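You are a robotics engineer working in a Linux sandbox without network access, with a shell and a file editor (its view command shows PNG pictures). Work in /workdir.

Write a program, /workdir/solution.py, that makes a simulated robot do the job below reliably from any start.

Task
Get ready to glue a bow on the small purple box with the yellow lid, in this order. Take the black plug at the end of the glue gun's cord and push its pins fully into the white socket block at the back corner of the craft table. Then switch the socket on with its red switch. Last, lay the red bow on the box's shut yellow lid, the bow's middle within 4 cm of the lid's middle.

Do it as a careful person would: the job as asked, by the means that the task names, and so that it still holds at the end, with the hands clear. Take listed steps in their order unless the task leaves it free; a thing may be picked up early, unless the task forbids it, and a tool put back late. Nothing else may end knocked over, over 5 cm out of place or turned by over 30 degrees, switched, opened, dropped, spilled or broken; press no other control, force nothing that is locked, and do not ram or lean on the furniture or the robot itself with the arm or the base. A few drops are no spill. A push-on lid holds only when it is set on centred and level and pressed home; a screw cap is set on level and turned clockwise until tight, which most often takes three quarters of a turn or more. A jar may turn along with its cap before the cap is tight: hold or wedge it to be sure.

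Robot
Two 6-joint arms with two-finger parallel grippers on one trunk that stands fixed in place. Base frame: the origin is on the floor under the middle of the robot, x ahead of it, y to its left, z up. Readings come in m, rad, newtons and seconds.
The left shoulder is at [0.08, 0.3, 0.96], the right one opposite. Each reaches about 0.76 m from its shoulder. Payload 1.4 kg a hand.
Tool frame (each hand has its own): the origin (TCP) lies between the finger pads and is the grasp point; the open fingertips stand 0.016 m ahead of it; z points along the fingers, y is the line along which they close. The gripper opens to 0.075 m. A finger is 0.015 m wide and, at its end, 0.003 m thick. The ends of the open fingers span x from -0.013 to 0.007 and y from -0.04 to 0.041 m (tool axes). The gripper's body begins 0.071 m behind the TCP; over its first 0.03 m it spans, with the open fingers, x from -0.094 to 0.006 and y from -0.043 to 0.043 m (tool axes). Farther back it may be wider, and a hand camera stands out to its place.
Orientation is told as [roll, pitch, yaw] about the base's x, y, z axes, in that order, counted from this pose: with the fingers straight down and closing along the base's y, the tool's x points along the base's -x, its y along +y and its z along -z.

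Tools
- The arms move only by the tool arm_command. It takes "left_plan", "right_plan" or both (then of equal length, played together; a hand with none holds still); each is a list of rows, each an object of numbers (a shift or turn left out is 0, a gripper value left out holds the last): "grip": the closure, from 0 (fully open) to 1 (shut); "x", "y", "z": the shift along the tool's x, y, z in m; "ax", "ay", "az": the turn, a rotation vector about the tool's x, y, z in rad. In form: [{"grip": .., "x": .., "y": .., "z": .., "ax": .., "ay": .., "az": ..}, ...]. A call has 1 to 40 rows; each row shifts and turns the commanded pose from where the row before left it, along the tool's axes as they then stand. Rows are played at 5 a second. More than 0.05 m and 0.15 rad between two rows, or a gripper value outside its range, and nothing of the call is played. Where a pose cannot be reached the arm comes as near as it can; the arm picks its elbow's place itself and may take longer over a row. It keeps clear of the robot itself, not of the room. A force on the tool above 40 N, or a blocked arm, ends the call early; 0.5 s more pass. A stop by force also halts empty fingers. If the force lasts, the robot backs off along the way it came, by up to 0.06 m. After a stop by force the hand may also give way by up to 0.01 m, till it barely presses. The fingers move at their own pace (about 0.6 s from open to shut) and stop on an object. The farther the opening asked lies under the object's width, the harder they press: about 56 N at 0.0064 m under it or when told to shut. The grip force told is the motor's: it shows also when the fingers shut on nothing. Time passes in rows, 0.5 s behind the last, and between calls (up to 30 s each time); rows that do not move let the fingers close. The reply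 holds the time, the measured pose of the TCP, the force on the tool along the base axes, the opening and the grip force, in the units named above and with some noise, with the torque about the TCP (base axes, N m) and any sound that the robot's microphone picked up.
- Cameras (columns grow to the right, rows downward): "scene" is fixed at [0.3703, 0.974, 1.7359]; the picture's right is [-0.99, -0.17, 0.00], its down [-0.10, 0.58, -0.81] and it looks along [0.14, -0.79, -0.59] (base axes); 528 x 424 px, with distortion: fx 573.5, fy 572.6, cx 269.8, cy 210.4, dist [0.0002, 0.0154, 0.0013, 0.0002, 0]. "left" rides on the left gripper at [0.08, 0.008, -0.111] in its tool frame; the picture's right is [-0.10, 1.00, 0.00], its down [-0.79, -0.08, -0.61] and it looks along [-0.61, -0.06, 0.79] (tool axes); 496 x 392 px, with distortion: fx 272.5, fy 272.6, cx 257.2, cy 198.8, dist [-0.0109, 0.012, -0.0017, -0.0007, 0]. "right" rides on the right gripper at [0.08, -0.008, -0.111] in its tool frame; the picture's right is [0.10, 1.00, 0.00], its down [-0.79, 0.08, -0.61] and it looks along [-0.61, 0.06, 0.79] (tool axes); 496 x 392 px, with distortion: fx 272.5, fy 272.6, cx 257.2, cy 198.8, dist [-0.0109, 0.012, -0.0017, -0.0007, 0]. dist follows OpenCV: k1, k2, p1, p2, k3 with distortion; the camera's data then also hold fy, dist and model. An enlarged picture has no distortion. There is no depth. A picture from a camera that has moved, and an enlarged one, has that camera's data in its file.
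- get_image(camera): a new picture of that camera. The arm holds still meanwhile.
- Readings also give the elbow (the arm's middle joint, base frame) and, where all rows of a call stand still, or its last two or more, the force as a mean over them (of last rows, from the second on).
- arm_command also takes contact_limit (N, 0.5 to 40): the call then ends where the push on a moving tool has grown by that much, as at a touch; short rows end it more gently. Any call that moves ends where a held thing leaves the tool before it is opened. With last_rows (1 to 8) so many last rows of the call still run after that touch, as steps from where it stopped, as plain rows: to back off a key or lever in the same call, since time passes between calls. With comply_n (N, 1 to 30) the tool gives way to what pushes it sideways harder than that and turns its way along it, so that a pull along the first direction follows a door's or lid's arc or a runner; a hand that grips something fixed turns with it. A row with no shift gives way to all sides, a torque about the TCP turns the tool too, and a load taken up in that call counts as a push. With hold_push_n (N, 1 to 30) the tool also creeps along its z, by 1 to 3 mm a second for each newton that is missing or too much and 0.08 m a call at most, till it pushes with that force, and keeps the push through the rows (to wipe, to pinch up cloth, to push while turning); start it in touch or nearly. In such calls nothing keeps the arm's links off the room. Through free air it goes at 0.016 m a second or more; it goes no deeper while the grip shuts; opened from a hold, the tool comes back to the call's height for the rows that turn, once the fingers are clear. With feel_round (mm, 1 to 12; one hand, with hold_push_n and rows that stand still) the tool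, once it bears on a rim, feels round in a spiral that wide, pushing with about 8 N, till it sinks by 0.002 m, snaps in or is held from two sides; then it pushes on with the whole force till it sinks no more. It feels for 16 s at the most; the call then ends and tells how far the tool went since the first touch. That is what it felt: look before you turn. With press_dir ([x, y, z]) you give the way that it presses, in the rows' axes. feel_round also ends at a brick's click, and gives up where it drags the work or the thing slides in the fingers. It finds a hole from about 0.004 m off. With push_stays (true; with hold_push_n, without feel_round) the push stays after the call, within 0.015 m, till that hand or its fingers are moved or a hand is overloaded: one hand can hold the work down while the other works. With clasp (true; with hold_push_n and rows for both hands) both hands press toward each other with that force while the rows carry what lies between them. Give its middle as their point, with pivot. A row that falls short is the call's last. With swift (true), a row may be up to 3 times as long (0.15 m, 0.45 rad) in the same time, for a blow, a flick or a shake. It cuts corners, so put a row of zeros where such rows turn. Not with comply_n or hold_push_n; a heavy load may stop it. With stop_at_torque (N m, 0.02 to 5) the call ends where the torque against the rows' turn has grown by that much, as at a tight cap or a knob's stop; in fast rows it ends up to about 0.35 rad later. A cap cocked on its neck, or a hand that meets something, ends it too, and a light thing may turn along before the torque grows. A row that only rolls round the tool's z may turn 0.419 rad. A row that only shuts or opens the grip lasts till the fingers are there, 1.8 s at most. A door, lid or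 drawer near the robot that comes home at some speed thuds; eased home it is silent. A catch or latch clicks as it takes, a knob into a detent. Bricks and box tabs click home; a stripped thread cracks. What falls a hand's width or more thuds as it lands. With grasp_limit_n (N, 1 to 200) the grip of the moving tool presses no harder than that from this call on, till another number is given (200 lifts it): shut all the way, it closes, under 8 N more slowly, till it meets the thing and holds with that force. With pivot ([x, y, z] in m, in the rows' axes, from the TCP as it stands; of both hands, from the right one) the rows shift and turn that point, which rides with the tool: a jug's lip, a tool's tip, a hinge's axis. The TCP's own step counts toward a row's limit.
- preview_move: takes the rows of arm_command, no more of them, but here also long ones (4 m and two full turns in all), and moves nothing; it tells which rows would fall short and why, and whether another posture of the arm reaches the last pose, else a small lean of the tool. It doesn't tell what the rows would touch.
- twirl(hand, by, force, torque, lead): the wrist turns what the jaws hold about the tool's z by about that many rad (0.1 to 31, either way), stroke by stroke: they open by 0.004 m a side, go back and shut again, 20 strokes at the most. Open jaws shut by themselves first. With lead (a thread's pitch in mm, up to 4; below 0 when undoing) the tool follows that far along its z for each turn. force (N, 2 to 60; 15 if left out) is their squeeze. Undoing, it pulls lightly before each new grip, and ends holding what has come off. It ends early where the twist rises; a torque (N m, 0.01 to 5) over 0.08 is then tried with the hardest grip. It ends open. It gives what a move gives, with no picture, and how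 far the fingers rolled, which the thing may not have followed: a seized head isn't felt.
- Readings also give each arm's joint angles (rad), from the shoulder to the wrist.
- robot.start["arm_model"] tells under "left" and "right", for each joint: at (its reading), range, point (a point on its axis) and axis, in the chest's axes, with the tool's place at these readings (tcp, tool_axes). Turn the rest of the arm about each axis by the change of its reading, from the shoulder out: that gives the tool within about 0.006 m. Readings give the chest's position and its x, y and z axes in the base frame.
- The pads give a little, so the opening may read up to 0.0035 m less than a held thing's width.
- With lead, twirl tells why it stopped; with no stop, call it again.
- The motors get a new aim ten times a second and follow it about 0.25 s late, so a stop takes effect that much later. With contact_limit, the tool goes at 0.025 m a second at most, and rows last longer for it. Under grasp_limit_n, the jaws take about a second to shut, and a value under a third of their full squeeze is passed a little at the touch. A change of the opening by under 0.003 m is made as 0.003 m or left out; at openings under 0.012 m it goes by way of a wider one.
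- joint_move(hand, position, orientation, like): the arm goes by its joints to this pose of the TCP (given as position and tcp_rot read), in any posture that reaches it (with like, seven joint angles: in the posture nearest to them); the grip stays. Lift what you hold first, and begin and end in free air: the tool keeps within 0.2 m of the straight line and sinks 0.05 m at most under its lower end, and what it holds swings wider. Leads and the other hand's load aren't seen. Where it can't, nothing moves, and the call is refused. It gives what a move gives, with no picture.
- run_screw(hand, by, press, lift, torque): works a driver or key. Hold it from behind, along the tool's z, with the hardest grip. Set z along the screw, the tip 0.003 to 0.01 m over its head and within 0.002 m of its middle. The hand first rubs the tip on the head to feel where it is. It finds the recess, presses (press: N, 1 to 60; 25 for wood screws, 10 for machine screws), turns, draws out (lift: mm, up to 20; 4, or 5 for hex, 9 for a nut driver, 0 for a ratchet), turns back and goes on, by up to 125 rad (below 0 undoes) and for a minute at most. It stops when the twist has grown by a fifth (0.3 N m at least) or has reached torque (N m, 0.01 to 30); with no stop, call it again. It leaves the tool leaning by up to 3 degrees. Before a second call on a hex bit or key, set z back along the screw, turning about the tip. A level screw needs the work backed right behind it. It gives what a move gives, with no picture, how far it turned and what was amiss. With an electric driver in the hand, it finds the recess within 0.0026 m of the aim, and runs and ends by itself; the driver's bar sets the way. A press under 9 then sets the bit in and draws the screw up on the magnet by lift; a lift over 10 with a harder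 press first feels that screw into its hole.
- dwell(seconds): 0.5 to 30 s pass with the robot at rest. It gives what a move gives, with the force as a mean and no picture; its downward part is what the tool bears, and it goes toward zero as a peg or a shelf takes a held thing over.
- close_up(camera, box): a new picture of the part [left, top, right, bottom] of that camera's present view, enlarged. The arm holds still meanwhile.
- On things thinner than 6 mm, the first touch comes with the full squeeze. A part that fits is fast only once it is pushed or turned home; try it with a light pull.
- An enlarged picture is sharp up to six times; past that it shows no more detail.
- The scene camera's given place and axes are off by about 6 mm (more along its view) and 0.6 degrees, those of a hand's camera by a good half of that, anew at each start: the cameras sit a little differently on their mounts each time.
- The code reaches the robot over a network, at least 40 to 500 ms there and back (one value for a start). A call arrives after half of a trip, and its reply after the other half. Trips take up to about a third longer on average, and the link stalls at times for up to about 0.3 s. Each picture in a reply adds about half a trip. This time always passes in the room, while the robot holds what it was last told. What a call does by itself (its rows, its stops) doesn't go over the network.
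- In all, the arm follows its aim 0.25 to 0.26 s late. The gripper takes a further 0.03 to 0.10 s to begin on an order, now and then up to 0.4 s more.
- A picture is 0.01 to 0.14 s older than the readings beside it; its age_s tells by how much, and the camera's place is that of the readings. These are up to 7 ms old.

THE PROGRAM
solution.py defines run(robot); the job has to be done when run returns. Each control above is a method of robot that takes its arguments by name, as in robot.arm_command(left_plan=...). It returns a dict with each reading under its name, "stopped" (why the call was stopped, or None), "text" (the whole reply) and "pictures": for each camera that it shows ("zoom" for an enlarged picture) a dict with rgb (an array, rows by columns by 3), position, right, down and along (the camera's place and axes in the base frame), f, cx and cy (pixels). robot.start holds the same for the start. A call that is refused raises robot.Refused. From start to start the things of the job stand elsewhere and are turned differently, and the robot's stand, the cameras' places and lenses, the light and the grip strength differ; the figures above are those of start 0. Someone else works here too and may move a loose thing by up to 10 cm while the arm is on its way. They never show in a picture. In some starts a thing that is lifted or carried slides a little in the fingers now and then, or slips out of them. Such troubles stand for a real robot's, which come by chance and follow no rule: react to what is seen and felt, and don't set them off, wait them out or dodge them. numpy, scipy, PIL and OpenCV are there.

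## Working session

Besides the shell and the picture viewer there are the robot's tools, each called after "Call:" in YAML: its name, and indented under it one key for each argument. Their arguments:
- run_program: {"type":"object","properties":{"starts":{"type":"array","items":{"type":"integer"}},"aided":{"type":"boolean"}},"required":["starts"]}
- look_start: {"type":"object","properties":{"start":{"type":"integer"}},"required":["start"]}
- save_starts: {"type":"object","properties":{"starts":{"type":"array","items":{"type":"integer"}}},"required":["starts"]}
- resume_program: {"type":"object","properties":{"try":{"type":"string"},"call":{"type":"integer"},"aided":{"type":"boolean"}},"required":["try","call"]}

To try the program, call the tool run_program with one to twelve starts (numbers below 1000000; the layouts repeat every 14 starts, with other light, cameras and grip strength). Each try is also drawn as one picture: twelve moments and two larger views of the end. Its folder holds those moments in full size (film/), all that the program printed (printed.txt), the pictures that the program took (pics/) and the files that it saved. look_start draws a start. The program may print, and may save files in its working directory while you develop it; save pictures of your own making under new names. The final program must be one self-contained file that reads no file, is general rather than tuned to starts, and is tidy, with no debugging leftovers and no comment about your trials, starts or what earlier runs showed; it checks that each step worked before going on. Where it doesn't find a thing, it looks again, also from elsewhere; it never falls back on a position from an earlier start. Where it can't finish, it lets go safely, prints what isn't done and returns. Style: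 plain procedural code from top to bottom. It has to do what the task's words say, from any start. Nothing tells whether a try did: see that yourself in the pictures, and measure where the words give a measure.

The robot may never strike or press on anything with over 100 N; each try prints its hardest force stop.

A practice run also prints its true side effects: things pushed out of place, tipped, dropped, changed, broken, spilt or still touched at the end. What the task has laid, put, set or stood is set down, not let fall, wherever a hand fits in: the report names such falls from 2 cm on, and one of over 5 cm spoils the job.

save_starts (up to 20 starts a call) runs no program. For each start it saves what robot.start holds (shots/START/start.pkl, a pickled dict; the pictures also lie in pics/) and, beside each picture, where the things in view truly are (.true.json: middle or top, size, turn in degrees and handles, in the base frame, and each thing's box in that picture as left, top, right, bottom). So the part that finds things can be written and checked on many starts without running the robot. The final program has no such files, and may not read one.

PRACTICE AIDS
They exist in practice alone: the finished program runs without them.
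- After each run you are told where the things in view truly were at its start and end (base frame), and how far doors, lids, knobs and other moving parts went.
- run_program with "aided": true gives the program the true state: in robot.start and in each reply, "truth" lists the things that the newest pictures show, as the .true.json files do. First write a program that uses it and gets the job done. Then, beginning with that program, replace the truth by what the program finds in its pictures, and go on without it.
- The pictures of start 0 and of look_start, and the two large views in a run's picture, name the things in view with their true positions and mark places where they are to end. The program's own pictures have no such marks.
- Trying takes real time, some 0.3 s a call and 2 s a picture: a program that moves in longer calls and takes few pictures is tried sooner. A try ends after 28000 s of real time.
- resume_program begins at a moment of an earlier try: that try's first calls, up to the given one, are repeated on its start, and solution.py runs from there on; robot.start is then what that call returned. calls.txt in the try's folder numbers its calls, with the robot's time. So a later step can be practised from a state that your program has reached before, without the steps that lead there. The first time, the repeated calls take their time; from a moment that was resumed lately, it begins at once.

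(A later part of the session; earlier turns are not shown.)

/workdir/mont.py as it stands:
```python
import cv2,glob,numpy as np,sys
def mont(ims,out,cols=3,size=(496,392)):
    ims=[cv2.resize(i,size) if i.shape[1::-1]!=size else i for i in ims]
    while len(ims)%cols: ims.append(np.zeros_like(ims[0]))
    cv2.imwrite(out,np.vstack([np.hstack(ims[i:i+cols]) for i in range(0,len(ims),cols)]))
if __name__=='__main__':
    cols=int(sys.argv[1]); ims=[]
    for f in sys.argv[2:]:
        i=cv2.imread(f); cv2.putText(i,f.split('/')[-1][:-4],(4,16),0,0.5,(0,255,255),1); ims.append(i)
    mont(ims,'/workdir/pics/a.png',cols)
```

Call:
run_program:
  starts: [85,87,88,90,92,94]
  aided: true

```text
start 85: the program ran to its end; ended at 140 s after 83 calls; force stops 0; side effects: none; picture: runs/023_start85/film.png
truly, at the start (base frame, m): glue gun plug middle [0.454, 0.136, 0.841], turned -95.0 degrees; table socket middle [0.68, 0.35, 0.791], turned -90.0 degrees; socket switch middle [0.68, 0.282, 0.803], turned to -11.0 degrees (shut -11.0, open 11.0); bow middle [0.556, -0.231, 0.825], turned -18.0 degrees; keepsake box middle [0.54, -0.414, 0.882], turned -71.0 degrees; ink pad middle [0.415, -0.2, 0.827], turned -93.0 degrees; glue gun cord middle [0.274, 0.381, 0.774]; hot glue stick middle [0.54, 0.47, 0.867], slid to 0.0 (shut 0.0, open 0.049); rubber stamp middle [0.42, -0.1, 0.851], turned -82.0 degrees; keepsake box drawer middle [0.523, -0.42, 0.842], slid to 0.0 (shut 0.0, open 0.095); keepsake box lid middle [0.536, -0.415, 0.948], turned to -0.0 degrees (shut 0.0, open 110.0); glue gun middle [0.54, 0.554, 0.815], turned 90.0 degrees; glue gun trigger middle [0.54, 0.547, 0.807], turned to -0.0 degrees (shut 0.0, open 24.0);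 top craft chest drawer middle [0.502, -0.18, 0.697], slid to 0.0 (shut 0.0, open 0.353); stick-on gem middle [0.545, -0.13, 0.825], turned -90.0 degrees; backing card middle [0.545, -0.107, 0.82], turned -90.0 degrees
truly, at the end (base frame, m): glue gun plug middle [0.477, 0.118, 0.84], turned -87.0 degrees; table socket middle [0.68, 0.35, 0.791], turned -90.0 degrees; socket switch middle [0.68, 0.282, 0.803], turned to -11.0 degrees (shut -11.0, open 11.0); bow middle [0.556, -0.231, 0.825], turned -18.0 degrees; keepsake box middle [0.54, -0.414, 0.882], turned -71.0 degrees; keepsake box lid middle [0.536, -0.415, 0.948], turned to -0.0 degrees (shut 0.0, open 110.0); glue gun cord middle [0.279, 0.37, 0.776]; ink pad middle [0.415, -0.2, 0.827], turned -93.0 degrees; hot glue stick middle [0.54, 0.47, 0.867], slid to 0.0 (shut 0.0, open 0.049); keepsake box drawer middle [0.523, -0.42, 0.842], slid to 0.0 (shut 0.0, open 0.095); rubber stamp middle [0.42, -0.1, 0.851], turned -82.0 degrees; glue gun middle [0.54, 0.554, 0.815], turned 90.0 degrees; glue gun trigger middle [0.54, 0.547, 0.807], turned to -0.0 degrees (shut 0.0, open 24.0); stick-on gem middle [0.545, -0.13, 0.825], turned -90.0 degrees; backing card middle [0.545, -0.107, 0.82], turned -90.0 degrees; stick-on gem middle [0.545, -0.085, 0.825], turned -90.0 degrees
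truly, parts that move: socket switch turns from -11 (shut) to 11 (open) degrees: -11 at the start, -11 to -11 on the way, -11 at the end; hot glue stick slides from 0 (shut) to 49 (open) mm: 0 at the start, 0 to 0 on the way, 0 at the end; keepsake box drawer slides from 0 (shut) to 95 (open) mm: 0 at the start, 0 to 0 on the way, 0 at the end; keepsake box lid turns from 0 (shut) to 110 (open) degrees: -0 at the start, -0 to -0 on the way, -0 at the end; glue gun trigger turns from 0 (shut) to 24 (open) degrees: -0 at the start, -0 to -0 on the way, -0 at the end; top craft chest drawer slides from 0 (shut) to 353 (open) mm: 0 at the start, 0 to 0 on the way, 0 at the end; small spray bottle trigger turns from 0 (shut) to 20 (open) degrees: -0 at the start, -0 to -0 on the way, -0 at the end
Not done: push the plug into the socket; switch the socket on; lay the bow on the lid (the plug was not found).

start 87: the program ran to its end; ended at 433 s after 258 calls; force stops 0; side effects: none; picture: runs/023_start87/film.png
truly, at the start (base frame, m): glue gun plug middle [0.435, 0.149, 0.841], turned -28.0 degrees; table socket middle [0.63, 0.35, 0.791], turned -90.0 degrees; socket switch middle [0.63, 0.282, 0.803], turned to -11.0 degrees (shut -11.0, open 11.0); bow middle [0.426, -0.208, 0.825], turned 95.0 degrees; keepsake box middle [0.38, -0.451, 0.882], turned 125.0 degrees; ink pad middle [0.365, -0.2, 0.827], turned -93.0 degrees; keepsake box drawer middle [0.395, -0.441, 0.842], slid to 0.0 (shut 0.0, open 0.095); stick-on gem middle [0.495, -0.13, 0.825], turned -90.0 degrees; dial middle [0.67, -0.23, 0.868], turned to 0.0 degrees (shut 0.0, open 355.0); kitchen timer middle [0.67, -0.23, 0.837], turned -90.0 degrees; hot glue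 stick middle [0.49, 0.47, 0.867], slid to 0.0 (shut 0.0, open 0.049); keepsake box lid middle [0.383, -0.449, 0.948], turned to -0.0 degrees (shut 0.0, open 110.0); backing card middle [0.495, -0.107, 0.82], turned -90.0 degrees; glue gun cord middle [0.227, 0.362, 0.778]; sponge middle [0.62, -0.12, 0.836]; top craft chest drawer middle [0.452, -0.18, 0.697], slid to 0.0 (shut 0.0, open 0.353)
truly, at the end (base frame, m): glue gun plug middle [0.63, 0.35, 0.805], turned -90.0 degrees; table socket middle [0.63, 0.35, 0.791], turned -90.0 degrees; socket switch middle [0.63, 0.282, 0.803], turned to -11.0 degrees (shut -11.0, open 11.0); bow middle [0.426, -0.208, 0.825], turned 95.0 degrees; keepsake box middle [0.38, -0.451, 0.882], turned 125.0 degrees; keepsake box lid middle [0.383, -0.449, 0.948], turned to -0.0 degrees (shut 0.0, open 110.0); keepsake box drawer middle [0.395, -0.441, 0.842], slid to 0.0 (shut 0.0, open 0.095); hot glue stick middle [0.49, 0.47, 0.867], slid to 0.0 (shut 0.0, open 0.049); ink pad middle [0.365, -0.2, 0.827], turned -93.0 degrees; glue gun cord middle [0.314, 0.442, 0.768]; rubber stamp middle [0.37, -0.1, 0.851], turned -82.0 degrees; glue gun middle [0.49, 0.554, 0.815], turned 90.0 degrees; glue gun trigger middle [0.49, 0.547, 0.807], turned to -0.0 degrees (shut 0.0, open 24.0); stick-on gem middle [0.495, -0.13, 0.825], turned -90.0 degrees; backing card middle [0.495, -0.107, 0.82], turned -90.0 degrees; stick-on gem middle [0.495, -0.085, 0.825], turned -90.0 degrees
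truly, parts that move: socket switch turns from -11 (shut) to 11 (open) degrees: -11 at the start, -11 to -9.9 on the way, -11 at the end; keepsake box drawer slides from 0 (shut) to 95 (open) mm: 0 at the start, 0 to 0 on the way, 0 at the end; dial turns from 0 (shut) to 355 (open) degrees: 0 at the start, 0 to 0 on the way, 0 at the end; hot glue stick slides from 0 (shut) to 49 (open) mm: 0 at the start, 0 to 0 on the way, 0 at the end; keepsake box lid turns from 0 (shut) to 110 (open) degrees: -0 at the start, -0 to -0 on the way, -0 at the end; top craft chest drawer slides from 0 (shut) to 353 (open) mm: 0 at the start, 0 to 0 on the way, 0 at the end; glue gun trigger turns from 0 (shut) to 24 (open) degrees: -0 at the start, -0 to -0 on the way, -0 at the end; small spray bottle trigger turns from 0 (shut) to 20 (open) degrees: -0 at the start, -0 to -0 on the way, -0 at the end
Not done: switch the socket on; lay the bow on the lid (the switch does not go over).

start 88: the program ran to its end; ended at 282 s after 199 calls; force stops 0; side effects: none; picture: runs/023_start88/film.png
truly, at the start (base frame, m): glue gun plug middle [0.479, 0.118, 0.841], turned 74.0 degrees; table socket middle [0.68, 0.4, 0.791], turned -90.0 degrees; socket switch middle [0.68, 0.332, 0.803], turned to -11.0 degrees (shut -11.0, open 11.0); bow middle [0.621, -0.223, 0.825], turned -55.0 degrees; keepsake box middle [0.499, -0.423, 0.882], turned -98.0 degrees; glue gun cord middle [0.35, 0.386, 0.778]; ink pad middle [0.415, -0.15, 0.827], turned -93.0 degrees; keepsake box drawer middle [0.481, -0.42, 0.842], slid to 0.0 (shut 0.0, open 0.095); keepsake box lid middle [0.495, -0.422, 0.948], turned to -0.0 degrees (shut 0.0, open 110.0); rubber stamp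 middle [0.42, -0.05, 0.851], turned -82.0 degrees; glue gun middle [0.54, 0.604, 0.815], turned 90.0 degrees; top craft chest drawer middle [0.502, -0.13, 0.697], slid to 0.0 (shut 0.0, open 0.353); stick-on gem middle [0.545, -0.08, 0.825], turned -90.0 degrees; backing card middle [0.545, -0.057, 0.82], turned -90.0 degrees; bead jar middle [0.72, 0.17, 0.866], turned -90.0 degrees; bead jar lid middle [0.72, 0.17, 0.909], turned -90.0 degrees
truly, at the end (base frame, m): glue gun plug middle [0.68, 0.4, 0.805], turned 90.0 degrees; table socket middle [0.68, 0.4, 0.791], turned -90.0 degrees; socket switch middle [0.68, 0.332, 0.803], turned to 11.0 degrees (shut -11.0, open 11.0); bow middle [0.495, -0.415, 0.956], turned -49.0 degrees; keepsake box middle [0.502, -0.422, 0.882], turned -99.0 degrees; keepsake box lid middle [0.498, -0.421, 0.948], turned to -0.0 degrees (shut 0.0, open 110.0); keepsake box drawer middle [0.484, -0.419, 0.842], slid to 0.0001 (shut 0.0, open 0.095); ink pad middle [0.415, -0.15, 0.827], turned -93.0 degrees; glue gun cord middle [0.428, 0.467, 0.768]; rubber stamp middle [0.42, -0.05, 0.851], turned -82.0 degrees; stick-on gem middle [0.545, -0.08, 0.825], turned -90.0 degrees
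truly, parts that move: socket switch turns from -11 (shut) to 11 (open) degrees: -11 at the start, -11 to 11 on the way, 11 at the end; keepsake box drawer slides from 0 (shut) to 95 (open) mm: 0 at the start, 0 to 0.1 on the way, 0.1 at the end; keepsake box lid turns from 0 (shut) to 110 (open) degrees: -0 at the start, -0 to -0 on the way, -0 at the end; top craft chest drawer slides from 0 (shut) to 353 (open) mm: 0 at the start, 0 to 0 on the way, 0 at the end; small spray bottle trigger turns from 0 (shut) to 20 (open) degrees: -0 at the start, -0 to -0 on the way, -0 at the end; dial turns from 0 (shut) to 355 (open) degrees: 0 at the start, 0 to 0 on the way, 0 at the end
All done.

start 90: the program ran to its end; ended at 446 s after 246 calls; force stops 0; side effects: none; picture: runs/023_start90/film.png
truly, at the start (base frame, m): glue gun plug middle [0.431, 0.054, 0.841], turned -124.0 degrees; table socket middle [0.58, 0.35, 0.791], turned -90.0 degrees; socket switch middle [0.58, 0.282, 0.803], turned to -11.0 degrees (shut -11.0, open 11.0); bow middle [0.397, -0.238, 0.825], turned 121.0 degrees; keepsake box middle [0.412, -0.444, 0.882], turned 170.0 degrees; keepsake box drawer middle [0.415, -0.426, 0.842], slid to 0.0003 (shut 0.0, open 0.095); ink pad middle [0.315, -0.2, 0.827], turned -93.0 degrees; keepsake box lid middle [0.413, -0.44, 0.948], turned to -0.0 degrees (shut 0.0, open 110.0); hot glue stick middle [0.44, 0.47, 0.867], slid to 0.0 (shut 0.0, open 0.049); stick-on gem middle [0.445, -0.13, 0.825], turned -90.0 degrees; backing card middle [0.445, -0.107, 0.82], turned -90.0 degrees; top craft chest drawer middle [0.402, -0.18, 0.697], slid to 0.0 (shut 0.0, open 0.353); glue gun cord middle [0.217, 0.35, 0.776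]; dial middle [0.62, -0.23, 0.868], turned to 0.0 degrees (shut 0.0, open 355.0); kitchen timer middle [0.62, -0.23, 0.837], turned -90.0 degrees; glue gun middle [0.44, 0.554, 0.815], turned 90.0 degrees
truly, at the end (base frame, m): glue gun plug middle [0.583, 0.371, 0.82], turned -89.0 degrees; table socket middle [0.58, 0.35, 0.791], turned -90.0 degrees; socket switch middle [0.58, 0.282, 0.803], turned to -11.0 degrees (shut -11.0, open 11.0); bow middle [0.397, -0.238, 0.825], turned 121.0 degrees; keepsake box middle [0.412, -0.444, 0.882], turned 170.0 degrees; keepsake box lid middle [0.413, -0.44, 0.948], turned to -0.0 degrees (shut 0.0, open 110.0); keepsake box drawer middle [0.415, -0.426, 0.842], slid to 0.0003 (shut 0.0, open 0.095); glue gun cord middle [0.251, 0.414, 0.768]; stick-on gem middle [0.445, -0.13, 0.825], turned -90.0 degrees; backing card middle [0.445, -0.107, 0.82], turned -90.0 degrees; dial middle [0.62, -0.23, 0.868], turned to 0.0 degrees (shut 0.0, open 355.0); stick-on gem middle [0.445, -0.085, 0.825], turned -90.0 degrees; kitchen timer middle [0.62, -0.23, 0.837], turned -90.0 degrees; paint bottle middle [0.598, -0.225, 1.336], turned -90.0 degrees; glue bottle middle [0.62, -0.33, 1.377], turned -84.0 degrees; bead jar lid middle [0.62, 0.12, 0.909], turned -90.0 degrees
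truly, parts that move: socket switch turns from -11 (shut) to 11 (open) degrees: -11 at the start, -11 to -11 on the way, -11 at the end; keepsake box drawer slides from 0 (shut) to 95 (open) mm: 0.3 at the start, 0.3 to 0.3 on the way, 0.3 at the end; keepsake box lid turns from 0 (shut) to 110 (open) degrees: -0 at the start, -0 to -0 on the way, -0 at the end; hot glue stick slides from 0 (shut) to 49 (open) mm: 0 at the start, 0 to 0 on the way, 0 at the end; top craft chest drawer slides from 0 (shut) to 353 (open) mm: 0 at the start, 0 to 0 on the way, 0 at the end; dial turns from 0 (shut) to 355 (open) degrees: 0 at the start, 0 to 0 on the way, 0 at the end; small spray bottle trigger turns from 0 (shut) to 20 (open) degrees: -0 at the start, -0 to -0 on the way, -0 at the end; glue gun trigger turns from 0 (shut) to 24 (open) degrees: -0 at the start, -0 to -0 on the way, -0 at the end
Not done: push the plug into the socket; switch the socket on; lay the bow on the lid (the plug could not be measured).

start 92: the program ran to its end; ended at 303 s after 228 calls; force stops 0; side effects: none; picture: runs/023_start92/film.png
truly, at the start (base frame, m): glue gun plug middle [0.424, 0.13, 0.841], turned -133.0 degrees; table socket middle [0.68, 0.35, 0.791], turned -90.0 degrees; socket switch middle [0.68, 0.282, 0.803], turned to -11.0 degrees (shut -11.0, open 11.0); bow middle [0.636, -0.24, 0.825], turned -74.0 degrees; keepsake box middle [0.502, -0.421, 0.882], turned -98.0 degrees; ink pad middle [0.415, -0.2, 0.827], turned -93.0 degrees; glue gun cord middle [0.275, 0.386, 0.772]; keepsake box drawer middle [0.484, -0.419, 0.842], slid to 0.0 (shut 0.0, open 0.095); hot glue stick middle [0.54, 0.47, 0.867], slid to 0.0 (shut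 0.0, open 0.049); rubber stamp middle [0.42, -0.1, 0.851], turned -82.0 degrees; keepsake box lid middle [0.498, -0.42, 0.948], turned to -0.0 degrees (shut 0.0, open 110.0); glue gun middle [0.54, 0.554, 0.815], turned 90.0 degrees; top craft chest drawer middle [0.502, -0.18, 0.697], slid to 0.0 (shut 0.0, open 0.353); glue gun trigger middle [0.54, 0.547, 0.807], turned to -0.0 degrees (shut 0.0, open 24.0); stick-on gem middle [0.545, -0.13, 0.825], turned -90.0 degrees; backing card middle [0.545, -0.107, 0.82], turned -90.0 degrees
truly, at the end (base frame, m): glue gun plug middle [0.68, 0.35, 0.805], turned -90.0 degrees; table socket middle [0.68, 0.35, 0.791], turned -90.0 degrees; socket switch middle [0.68, 0.282, 0.803], turned to 11.0 degrees (shut -11.0, open 11.0); bow middle [0.507, -0.431, 0.956], turned -49.0 degrees; keepsake box middle [0.502, -0.421, 0.882], turned -98.0 degrees; keepsake box lid middle [0.499, -0.421, 0.948], turned to -0.0 degrees (shut 0.0, open 110.0); keepsake box drawer middle [0.485, -0.419, 0.842], slid to 0.0 (shut 0.0, open 0.095); ink pad middle [0.415, -0.2, 0.827], turned -93.0 degrees; glue gun cord middle [0.358, 0.412, 0.767]; hot glue stick middle [0.54, 0.47, 0.867], slid to 0.0 (shut 0.0, open 0.049); rubber stamp middle [0.42, -0.1, 0.851], turned -82.0 degrees; glue gun middle [0.54, 0.554, 0.815], turned 90.0 degrees; stick-on gem middle [0.545, -0.13, 0.825], turned -90.0 degrees; backing card middle [0.545, -0.107, 0.82], turned -90.0 degrees; stick-on gem middle [0.545, -0.085, 0.825], turned -90.0 degrees; top craft chest drawer middle [0.502, -0.18, 0.697], slid to 0.0 (shut 0.0, open 0.353)
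truly, parts that move: socket switch turns from -11 (shut) to 11 (open) degrees: -11 at the start, -11 to 11 on the way, 11 at the end; keepsake box drawer slides from 0 (shut) to 95 (open) mm: 0 at the start, 0 to 0 on the way, 0 at the end; hot glue stick slides from 0 (shut) to 49 (open) mm: 0 at the start, 0 to 0 on the way, 0 at the end; keepsake box lid turns from 0 (shut) to 110 (open) degrees: -0 at the start, -0 to -0 on the way, -0 at the end; top craft chest drawer slides from 0 (shut) to 353 (open) mm: 0 at the start, 0 to 0 on the way, 0 at the end; glue gun trigger turns from 0 (shut) to 24 (open) degrees: -0 at the start, -0 to -0 on the way, -0 at the end; small spray bottle trigger turns from 0 (shut) to 20 (open) degrees: -0 at the start, -0 to -0 on the way, -0 at the end; dial turns from 0 (shut) to 355 (open) degrees: 0 at the start, 0 to 0 on the way, 0 at the end
All done.

start 94: the program ran to its end; ended at 154 s after 105 calls; force stops 0; side effects: none; picture: runs/023_start94/film.png
truly, at the start (base frame, m): glue gun plug middle [0.523, 0.078, 0.841], turned -108.0 degrees; table socket middle [0.58, 0.4, 0.791], turned -90.0 degrees; socket switch middle [0.58, 0.332, 0.803], turned to -11.0 degrees (shut -11.0, open 11.0); bow middle [0.53, -0.151, 0.825], turned -10.0 degrees; keepsake box middle [0.589, -0.394, 0.882], turned -74.0 degrees; ink pad middle [0.315, -0.15, 0.827], turned -93.0 degrees; glue gun cord middle [0.245, 0.378, 0.781]; keepsake box drawer middle [0.572, -0.398, 0.842], slid to 0.0 (shut 0.0, open 0.095); keepsake box lid middle [0.585, -0.395, 0.948], turned to -0.0 degrees (shut 0.0, open 110.0); stick-on gem middle [0.445, -0.08, 0.825], turned -90.0 degrees; dial middle [0.62,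 -0.18, 0.868], turned to 0.0 degrees (shut 0.0, open 355.0); top craft chest drawer middle [0.402, -0.13, 0.697], slid to 0.0 (shut 0.0, open 0.353); kitchen timer middle [0.62, -0.18, 0.837], turned -90.0 degrees; backing card middle [0.445, -0.057, 0.82], turned -90.0 degrees; bead jar lid middle [0.62, 0.17, 0.909], turned -90.0 degrees; bead jar middle [0.62, 0.17, 0.866], turned -90.0 degrees
truly, at the end (base frame, m): glue gun plug middle [0.584, 0.427, 0.82], turned -77.0 degrees; table socket middle [0.58, 0.4, 0.791], turned -90.0 degrees; socket switch middle [0.58, 0.332, 0.803], turned to -11.0 degrees (shut -11.0, open 11.0); bow middle [0.53, -0.151, 0.825], turned -10.0 degrees; keepsake box middle [0.589, -0.394, 0.882], turned -74.0 degrees; hot glue stick middle [0.44, 0.52, 0.867], slid to 0.0 (shut 0.0, open 0.049); keepsake box lid middle [0.585, -0.395, 0.948], turned to -0.0 degrees (shut 0.0, open 110.0); glue gun cord middle [0.247, 0.454, 0.767]; ink pad middle [0.315, -0.15, 0.827], turned -93.0 degrees; keepsake box drawer middle [0.572, -0.398, 0.842], slid to 0.0 (shut 0.0, open 0.095); glue gun middle [0.44, 0.604, 0.815], turned 90.0 degrees; glue gun trigger middle [0.44, 0.597, 0.807], turned to -0.0 degrees (shut 0.0, open 24.0); bead jar lid middle [0.62, 0.17, 0.909], turned -90.0 degrees; rubber stamp middle [0.32, -0.05, 0.851], turned -82.0 degrees; paint bottle middle [0.569, 0.194, 1.336], turned -84.0 degrees; stick-on gem middle [0.445, -0.08, 0.825], turned -90.0 degrees
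truly, parts that move: socket switch turns from -11 (shut) to 11 (open) degrees: -11 at the start, -11 to -11 on the way, -11 at the end; keepsake box drawer slides from 0 (shut) to 95 (open) mm: 0 at the start, 0 to 0 on the way, 0 at the end; keepsake box lid turns from 0 (shut) to 110 (open) degrees: -0 at the start, -0 to -0 on the way, -0 at the end; dial turns from 0 (shut) to 355 (open) degrees: 0 at the start, 0 to 0 on the way, 0 at the end; top craft chest drawer slides from 0 (shut) to 353 (open) mm: 0 at the start, 0 to 0 on the way, 0 at the end; small spray bottle trigger turns from 0 (shut) to 20 (open) degrees: -0 at the start, -0 to -0 on the way, -0 at the end; hot glue stick slides from 0 (shut) to 49 (open) mm: 0 at the start, 0 to 0 on the way, 0 at the end; glue gun trigger turns from 0 (shut) to 24 (open) degrees: -0 at the start, -0 to -0 on the way, -0 at the end
Not done: push the plug into the socket; switch the socket on; lay the bow on the lid (the plug was not found).
```

```bash
cd /workdir; sed -n '/in socket/,$p' runs/023_start87/trace.txt | cut -c1-200; echo; for s in 85 90 94; do echo == $s; grep -E "FAULT|choice|see_plug|down|grasp|gap" runs/023_start$s/trace.txt | cut -c1-170 | tail -22; done
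```

```text
#165 in socket 0.870 [-0.0 -0.1 11.8] [-0.4 -0.0 12.1] [0.63, 0.35, 0.805] -90.0 0 [0.783, 0.826]
#167 rocker [-14.9 30.7 -12.8 9.4] raised 7.063 [0.63, 0.282, 0.803] -11.0
#179 down [10.0 5.5 1.8 -0.8 -0.9 -1.1 -1.3 -1.4 -1.6 -1.8]
#180 poke [-0.548 -0.278 -1.149]
#184 rocker [-15.5 29.3 -10.7 11.4] raised 6.747 [0.63, 0.282, 0.803] -11.0
#196 down [10.8 6.7 4.1 -0.0 -0.2 -0.4 -0.5 -0.7 -0.8 -0.9]
#197 poke [-0.609 0.146 -0.449]
#201 rocker [-15.2 29.5 -11.8 10.3] raised 6.759 [0.63, 0.282, 0.803] -11.0
#213 down [11.1 7.0 2.4 -1.4 -1.6 -1.7 -1.8 -2.4 -2.4 -2.5]
#214 poke [-0.8 0.2 -1.7]
#218 rocker [-15.1 29.7 -11.1 11.1] raised 6.834 [0.63, 0.282, 0.803] -11.0
#229 down [11.1 5.7 0.4 0.1 -0.1 -0.2 -0.3 -0.4 -0.6]
#230 poke [0.601 0.869 0.751]
#234 rocker [-15.1 29.6 -10.5 11.5] raised 6.760 [0.63, 0.282, 0.803] -11.0
#245 down [10.7 6.4 0.6 -1.1 -1.3 -1.5 -1.6 -1.5 -1.6]
#246 poke [2.4 0.2 -0.3]
#250 rocker [-15.4 29.1 -11.7 10.4] raised 6.708 [0.63, 0.282, 0.803] -11.0

== 85
#42 see_plug 12 0.380 [0.175 0.310 0.865] -88.065 4.716 [0.477, 0.118, 0.84] -87.0 43 [0.806, 0.873]
#43 see_plug 4 0.370 [0.690 0.306 0.867] -276.440 6.640 [0.477, 0.118, 0.84] -87.0 43 [0.806, 0.873]
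#43 see_plug 12 0.370 [0.690 0.306 0.867] -276.440 6.640 [0.477, 0.118, 0.84] -87.0 43 [0.806, 0.873]
#44 see_plug 4 0.220 [0.475 0.245 0.825] -272.232 3.474 [0.477, 0.118, 0.84] -87.0 43 [0.806, 0.873]
#44 see_plug 12 0.540 [0.504 0.294 0.782] -182.064 42.761 [0.477, 0.118, 0.84] -87.0 43 [0.806, 0.873]
#49 see_plug 1 0.190 [0.485 0.106 0.834] -101.171 1.907 [0.477, 0.118, 0.84] -87.0 43 [0.806, 0.873]
#49 see_plug 6 0.600 [0.478 0.117 0.847] -73.602 47.871 [0.477, 0.118, 0.84] -87.0 43 [0.806, 0.873]
#54 see_plug 4 0.260 [0.483 0.104 0.834] -323.120 -3.328 [0.477, 0.118, 0.84] -87.0 43 [0.806, 0.873]
#54 see_plug 12 0.480 [0.497 0.086 0.823] -24.798 42.959 [0.477, 0.118, 0.84] -87.0 43 [0.806, 0.873]
#56 see_plug 4 0.140 [0.828 0.350 0.810] -282.484 -3.311 [0.477, 0.118, 0.84] -87.0 43 [0.806, 0.873]
#56 see_plug 12 0.240 [0.862 0.347 0.783] -260.617 46.764 [0.477, 0.118, 0.84] -87.0 43 [0.806, 0.873]
#61 see_plug 4 0.330 [0.479 0.116 0.844] -259.285 6.987 [0.477, 0.118, 0.84] -87.0 43 [0.806, 0.873]
#61 see_plug 12 0.330 [0.479 0.116 0.844] -259.285 6.987 [0.477, 0.118, 0.84] -87.0 43 [0.806, 0.873]
#66 see_plug 2 0.320 [0.498 0.108 0.838] -83.010 43.855 [0.477, 0.118, 0.84] -87.0 43 [0.806, 0.873]
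#67 see_plug 4 0.240 [0.450 -0.164 0.865] -340.535 1.464 [0.477, 0.118, 0.84] -87.0 43 [0.806, 0.873]
#67 see_plug 11 0.310 [0.462 -0.174 0.844] -141.405 -40.911 [0.477, 0.118, 0.84] -87.0 43 [0.806, 0.873]
#72 see_plug 2 0.210 [0.479 0.106 0.843] -125.622 -2.729 [0.477, 0.118, 0.84] -87.0 43 [0.806, 0.873]
#72 see_plug 6 0.430 [0.477 0.104 0.847] -253.732 -42.178 [0.477, 0.118, 0.84] -87.0 43 [0.806, 0.873]
#74 see_plug 4 0.420 [0.488 0.118 0.850] -83.402 1.618 [0.477, 0.118, 0.84] -87.0 43 [0.806, 0.873]
#74 see_plug 12 0.420 [0.488 0.118 0.850] -83.402 1.618 [0.477, 0.118, 0.84] -87.0 43 [0.806, 0.873]
#75 see_plug 4 0.460 [0.639 -0.074 0.921] -190.280 -0.384 [0.477, 0.118, 0.84] -87.0 43 [0.806, 0.873]
#75 see_plug 12 0.460 [0.639 -0.074 0.921] -190.280 -0.384 [0.477, 0.118, 0.84] -87.0 43 [0.806, 0.873]
== 90
#207 see_plug 2 0.210 [0.596 0.392 0.811] -263.416 0.423 [0.583, 0.371, 0.82] -89.0 61 [0.793, 0.848]
#207 see_plug 6 0.430 [0.588 0.390 0.820] -8.385 45.761 [0.583, 0.371, 0.82] -89.0 61 [0.793, 0.848]
#217 see_plug 4 0.210 [0.455 -0.261 0.868] -146.101 -4.427 [0.583, 0.371, 0.82] -89.0 61 [0.793, 0.848]
#217 see_plug 12 0.260 [0.424 -0.217 0.854] -321.603 45.405 [0.583, 0.371, 0.82] -89.0 61 [0.793, 0.848]
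#223 see_plug 4 0.150 [0.147 0.144 0.867] -359.801 4.350 [0.583, 0.371, 0.82] -89.0 61 [0.793, 0.848]
#223 see_plug 12 0.150 [0.147 0.144 0.867] -359.801 4.350 [0.583, 0.371, 0.82] -89.0 61 [0.793, 0.848]
#224 see_plug 2 0.240 [0.677 0.413 0.764] -260.494 0.339 [0.583, 0.371, 0.82] -89.0 61 [0.793, 0.848]
#224 see_plug 10 0.420 [0.697 0.416 0.760] -114.663 -40.616 [0.583, 0.371, 0.82] -89.0 61 [0.793, 0.848]
#225 see_plug 2 0.130 [0.575 0.397 0.826] -257.480 5.163 [0.583, 0.371, 0.82] -89.0 61 [0.793, 0.848]
#225 see_plug 7 0.340 [0.608 0.400 0.808] -4.092 51.350 [0.583, 0.371, 0.82] -89.0 61 [0.793, 0.848]
#228 see_plug 3 0.450 [0.639 -0.181 0.771] -191.105 -1.672 [0.583, 0.371, 0.82] -89.0 61 [0.793, 0.848]
#228 see_plug 10 0.450 [0.639 -0.181 0.771] -191.105 -1.672 [0.583, 0.371, 0.82] -89.0 61 [0.793, 0.848]
#231 see_plug 4 0.460 [0.589 0.389 0.828] -93.194 -1.774 [0.583, 0.371, 0.82] -89.0 61 [0.793, 0.848]
#231 see_plug 12 0.820 [0.584 0.391 0.832] -246.819 44.450 [0.583, 0.371, 0.82] -89.0 61 [0.793, 0.848]
#234 see_plug 2 0.170 [0.578 0.378 0.833] -257.474 0.365 [0.583, 0.371, 0.82] -89.0 61 [0.793, 0.848]
#234 see_plug 4 0.400 [0.587 0.382 0.826] -167.956 -46.720 [0.583, 0.371, 0.82] -89.0 61 [0.793, 0.848]
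#236 see_plug 4 0.220 [0.811 0.604 0.804] -213.363 4.485 [0.583, 0.371, 0.82] -89.0 61 [0.793, 0.848]
#236 see_plug 12 0.280 [0.815 0.602 0.796] -1.444 -41.464 [0.583, 0.371, 0.82] -89.0 61 [0.793, 0.848]
#237 see_plug 4 0.260 [0.624 0.409 0.773] -288.127 3.754 [0.583, 0.371, 0.82] -89.0 61 [0.793, 0.848]
#237 see_plug 11 0.470 [0.618 0.393 0.800] -6.974 49.352 [0.583, 0.371, 0.82] -89.0 61 [0.793, 0.848]
#238 see_plug 1 0.200 [0.577 0.378 0.834] -255.456 1.941 [0.583, 0.371, 0.82] -89.0 61 [0.793, 0.848]
#238 see_plug 4 0.340 [0.583 0.380 0.827] -185.814 -50.013 [0.583, 0.371, 0.82] -89.0 61 [0.793, 0.848]
== 94
#51 grasp 0.070 0.910 [23.2 -6.1 -75.0] [0.347 0.796 0.975] [0.521 0.070 0.854] [0.522, 0.064, 0.841] -112.0 0 [0.82, 0.863]
#53 grasp 0.035 0.870 [12.5 -4.3 -29.5] [0.504 -0.233 0.035] [0.519 0.070 0.853] [0.522, 0.064, 0.841] -112.0 0 [0.82, 0.863]
#55 grasp 0.000 0.810 [0.4 -0.6 2.5] [-0.397 -0.507 0.325] [0.518 0.069 0.853] [0.522, 0.064, 0.841] -112.0 0 [0.82, 0.863]
#57 grasp 0.000 0.800 [-1.6 0.6 0.1] [-0.090 -0.165 0.319] [0.518 0.069 0.853] [0.522, 0.064, 0.841] -112.0 0 [0.82, 0.863]
#58 gap 0.035 50.700
#61 FAULT dropsock
#68 see_plug 4 0.350 [0.572 0.495 0.834] -211.819 -1.311 [0.584, 0.427, 0.82] -77.0 70 [0.796, 0.844]
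#68 see_plug 12 0.440 [0.585 0.466 0.784] -110.768 -31.375 [0.584, 0.427, 0.82] -77.0 70 [0.796, 0.844]
#69 see_plug 4 0.210 [0.614 0.720 0.700] -27.755 0.727 [0.584, 0.427, 0.82] -77.0 70 [0.796, 0.844]
#69 see_plug 12 0.430 [0.485 0.795 0.691] -293.391 41.877 [0.584, 0.427, 0.82] -77.0 70 [0.796, 0.844]
#74 see_plug 4 0.360 [0.417 0.269 0.869] -272.594 2.236 [0.584, 0.427, 0.82] -77.0 70 [0.796, 0.844]
#74 see_plug 11 0.360 [0.417 0.269 0.869] -272.594 2.236 [0.584, 0.427, 0.82] -77.0 70 [0.796, 0.844]
#81 see_plug 4 0.320 [0.552 0.273 0.769] -192.332 -0.002 [0.584, 0.427, 0.82] -77.0 70 [0.796, 0.844]
#81 see_plug 12 0.340 [0.515 0.279 0.800] -101.708 -42.591 [0.584, 0.427, 0.82] -77.0 70 [0.796, 0.844]
#94 see_plug 4 0.010 [0.783 0.113 0.871] -290.020 -0.003 [0.584, 0.427, 0.82] -77.0 70 [0.796, 0.844]
#94 see_plug 12 0.180 [0.554 0.164 0.862] -154.938 -40.717 [0.584, 0.427, 0.82] -77.0 70 [0.796, 0.844]
#96 see_plug 4 0.350 [0.573 0.436 0.833] -39.460 -0.949 [0.584, 0.427, 0.82] -77.0 70 [0.796, 0.844]
#96 see_plug 12 0.500 [0.574 0.437 0.829] -115.561 -37.279 [0.584, 0.427, 0.82] -77.0 70 [0.796, 0.844]
#97 see_plug 4 0.200 [0.141 0.375 0.837] -98.795 6.829 [0.584, 0.427, 0.82] -77.0 70 [0.796, 0.844]
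#97 see_plug 12 0.200 [0.141 0.375 0.837] -98.795 6.829 [0.584, 0.427, 0.82] -77.0 70 [0.796, 0.844]
#98 see_plug 4 0.340 [0.597 0.493 0.742] -84.615 8.003 [0.584, 0.427, 0.82] -77.0 70 [0.796, 0.844]
#98 see_plug 12 0.530 [0.574 0.438 0.827] -115.501 -37.424 [0.584, 0.427, 0.82] -77.0 70 [0.796, 0.844]
```

```bash
cd /workdir && ls runs/023_start87/pics | tail -14; ls runs/023_start87/film; sed -n '165,200p' runs/023_start87/calls.txt | cut -c1-200
```

```text
216_zoom.json
216_zoom.png
234_zoom.json
234_zoom.png
252_zoom.json
252_zoom.png
269_zoom.json
269_zoom.png
286_zoom.json
286_zoom.png
287_scene.json
287_scene.png
288_left.json
288_left.png
00_0s.png
01_19s.png
02_42s.png
03_67s.png
04_93s.png
05_119s.png
06_141s.png
07_188s.png
08_234s.png
09_290s.png
10_360s.png
11_433s.png
165 300.0 s close_up
166 302.9 s arm_command
167 303.3 s close_up
168 304.9 s arm_command
169 306.4 s arm_command
170 308.1 s arm_command
171 309.3 s arm_command
172 310.6 s arm_command
173 312.0 s arm_command
174 313.2 s arm_command
175 314.5 s arm_command
176 315.7 s arm_command
177 317.0 s arm_command
178 318.2 s arm_command
179 319.6 s arm_command
180 320.9 s arm_command
181 323.5 s arm_command
182 325.1 s arm_command
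183 326.6 s arm_command
184 327.0 s close_up
185 328.3 s arm_command
186 329.7 s arm_command
187 331.4 s arm_command
188 332.6 s arm_command
189 333.9 s arm_command
190 335.2 s arm_command
191 336.5 s arm_command
192 337.9 s arm_command
193 339.1 s arm_command
194 340.4 s arm_command
195 341.7 s arm_command
196 343.0 s arm_command
197 344.2 s arm_command
198 347.3 s arm_command
199 348.9 s arm_command
200 350.4 s arm_command
```

View /workdir/runs/023_start87/film.png

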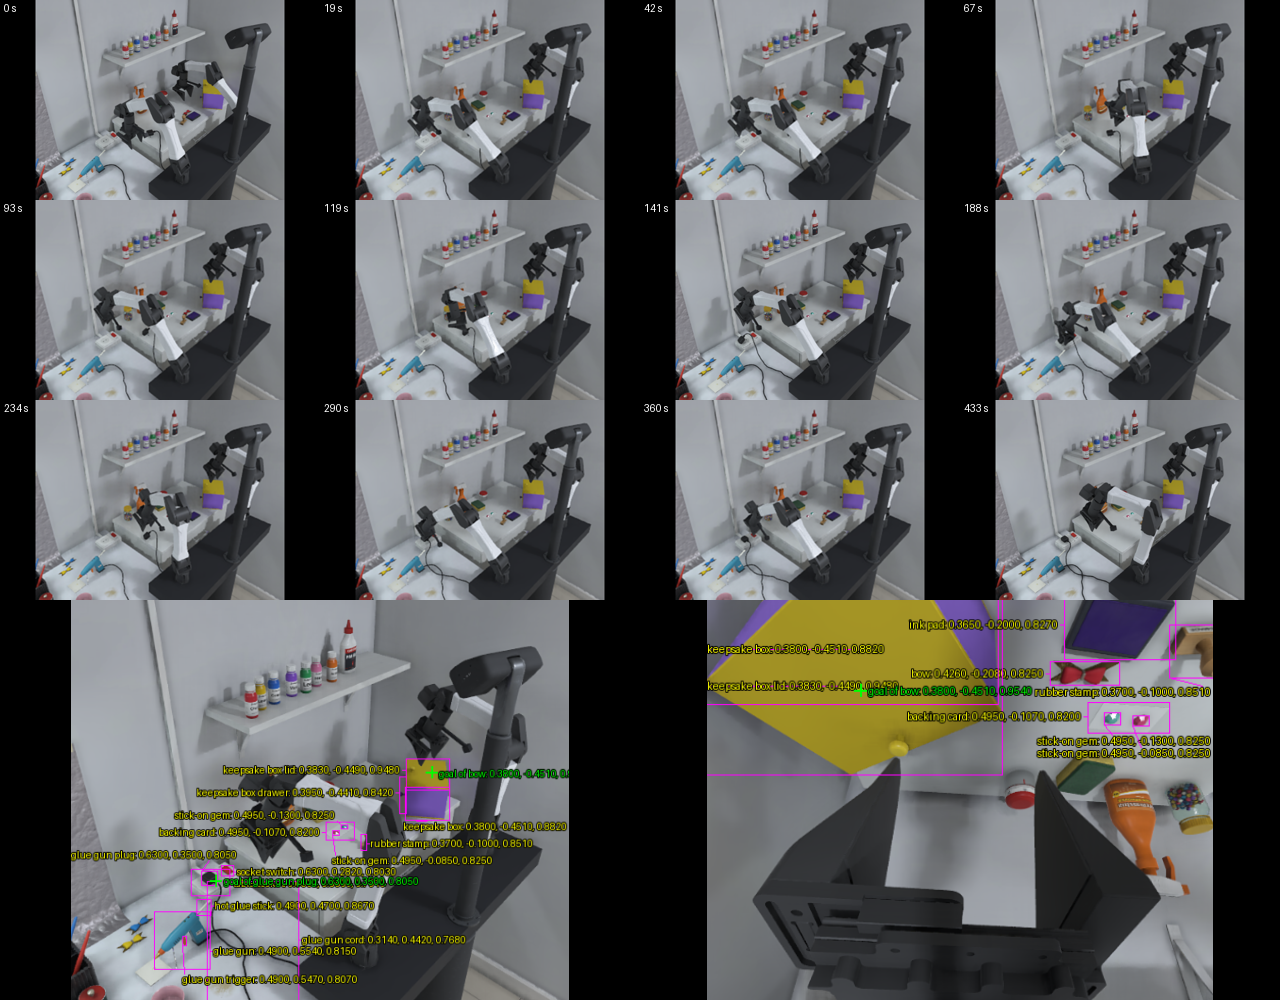

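```bash
cd /workdir && ls runs/023_start87/pics | grep png | tail -12 | tr '\n' ' '; python3 mont.py 3 $(ls runs/023_start87/pics/*.png | tail -9); sed -n '/FAULT dropsock/,/in socket/p' runs/023_start87/trace.txt | grep -vE "see_plug|held" | cut -c1-190 | tail -32
```

```text
184_zoom.png 186_zoom.png 188_zoom.png 195_zoom.png 197_zoom.png 216_zoom.png 234_zoom.png 252_zoom.png 269_zoom.png 286_zoom.png 287_scene.png 288_left.png #130 grasp 0.000 0.820 [2.2 0.1 4.0] [-0.042 -1.007 -0.218] [0.423 0.167 0.858] [0.434, 0.17, 0.836] -33.0 45 [0.807, 0.865]
#132 grasp 0.000 0.780 [0.887 -0.476 1.184] [0.158 -0.980 -0.292] [0.424 0.167 0.858] [0.434, 0.17, 0.836] -33.0 45 [0.807, 0.865]
#133 gap 0.035 57.200
#137 ring 75 20 [0.119 0.067 -0.322] [-1.3 -3.0 1.4]
#137 tips [-5.5 1.5 54.2] [-0.1 3.2 0.3] true [-3 2 53.5] yaw -90 tilt 4 lag [-5.7 1.5 1.7 -11.6 -11.8 -12.3]
#139 ring 77 30 [-0.196 0.161 -0.278] [0.6 2.3 0.8]
#139 tips [-4.3 0.5 19.9] [-0.163 0.835 -0.407] true [-3 1 20.5] yaw -90 tilt 2 lag [-0.3 -18.0 7.2 -16.9 -2.3 -5.6]
#141 ring 78 28 [0.004 0.018 0.018] [-0.185 0.044 0.636]
#141 tips [-0.9 0.8 20.4] [-0.150 -0.050 -0.261] true [0 1 20.5] yaw -90 tilt 1 lag [0.7 -9.1 6.7 -15.5 0.1 -3.5]
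#143 ring 79 30 [-0.068 0.005 -0.088] [0.170 0.818 -0.013]
#143 tips [-1.6 0.7 17.0] [-0.235 -0.080 -0.474] true [-1 1 17.5] yaw -90 tilt 1 lag [1.2 -3.9 2.6 -14.1 2.5 -2.4]
#145 ring 79 30 [-0.026 -0.072 -0.112] [-0.085 0.417 -0.104]
#145 tips [-0.4 1.0 15.8] [-0.103 -0.497 -0.465] true [0 1 16.5] yaw -90 tilt 0 lag [2.9 4.5 -3.0 -7.9 6.0 1.7]
#147 ring 73 30 [0.088 0.194 0.062] [0.165 -0.336 0.416]
#147 tips [-2.1 0.9 12.3] [0.112 -0.005 -0.146] true [-1 1 12.5] yaw -90 tilt 1 lag [2.5 9.3 -5.5 -11.3 1.2 0.1]
#149 ring 74 30 [0.003 -0.053 -0.026] [0.030 0.100 0.470]
#149 tips [0.0 0.4 11.2] [0.167 -0.423 -0.236] true [1 0 11.5] yaw -90 tilt 0 lag [2.0 15.2 -3.9 -8.7 1.8 2.4]
#151 ring 70 30 [-0.074 -0.074 -0.028] [-0.019 0.406 -0.573]
#151 tips [-0.9 -0.3 6.2] [-0.020 -0.611 -0.256] true [-1 0 6.5] yaw -90 tilt 0 lag [1.6 16.7 -7.4 -5.5 3.5 4.6]
#153 ring 62 6 [0.102 0.097 -0.115] [0.406 -0.073 -0.122]
#153 tips [-3.0 -0.9 -0.3] [-0.007 0.375 0.009] true [-2 -1 -0.5] yaw -90 tilt 1 lag [0.9 12.2 -8.7 -7.2 2.5 -0.6]
#155 ring 59 6 [-0.098 0.132 0.076] [0.042 -0.608 0.673]
#155 tips [-1.9 -0.8 -0.9] [-0.118 0.303 0.159] true [-1 -1 -0.5] yaw -90 tilt 1 lag [2.1 16.6 -12.1 -4.3 3.7 0.2]
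#157 ring 57 9 [0.041 -0.075 0.015] [-0.042 -0.333 -0.225]
#157 tips [-0.3 -0.2 -3.2] [-0.092 0.142 0.132] true [0 0 -2.5] yaw -90 tilt 1 lag [0.5 17.1 -12.6 -0.7 -0.4 -2.1]
#159 ring 39 9 [0.137 0.123 -0.008] [0.634 -0.322 -0.468]
#159 tips [-0.2 -0.1 -13.7] [0.083 0.653 0.078] true [0 0 -13.5] yaw -90 tilt 1 lag [1.7 -18.7 -7.6 23.2 1.8 3.2]
#160    text: ['heard: snap']
#160 stop left stopped in row 9 (left hand): the arm was blocked; the commanded pose is now the measured one
#160 pressed 35 True
#165 ring 42 3 [-0.138 0.515 -0.227] [1.9 -0.8 -0.4]
#165 in socket 0.870 [-0.0 -0.1 11.8] [-0.4 -0.0 12.1] [0.63, 0.35, 0.805] -90.0 0 [0.783, 0.826]
```

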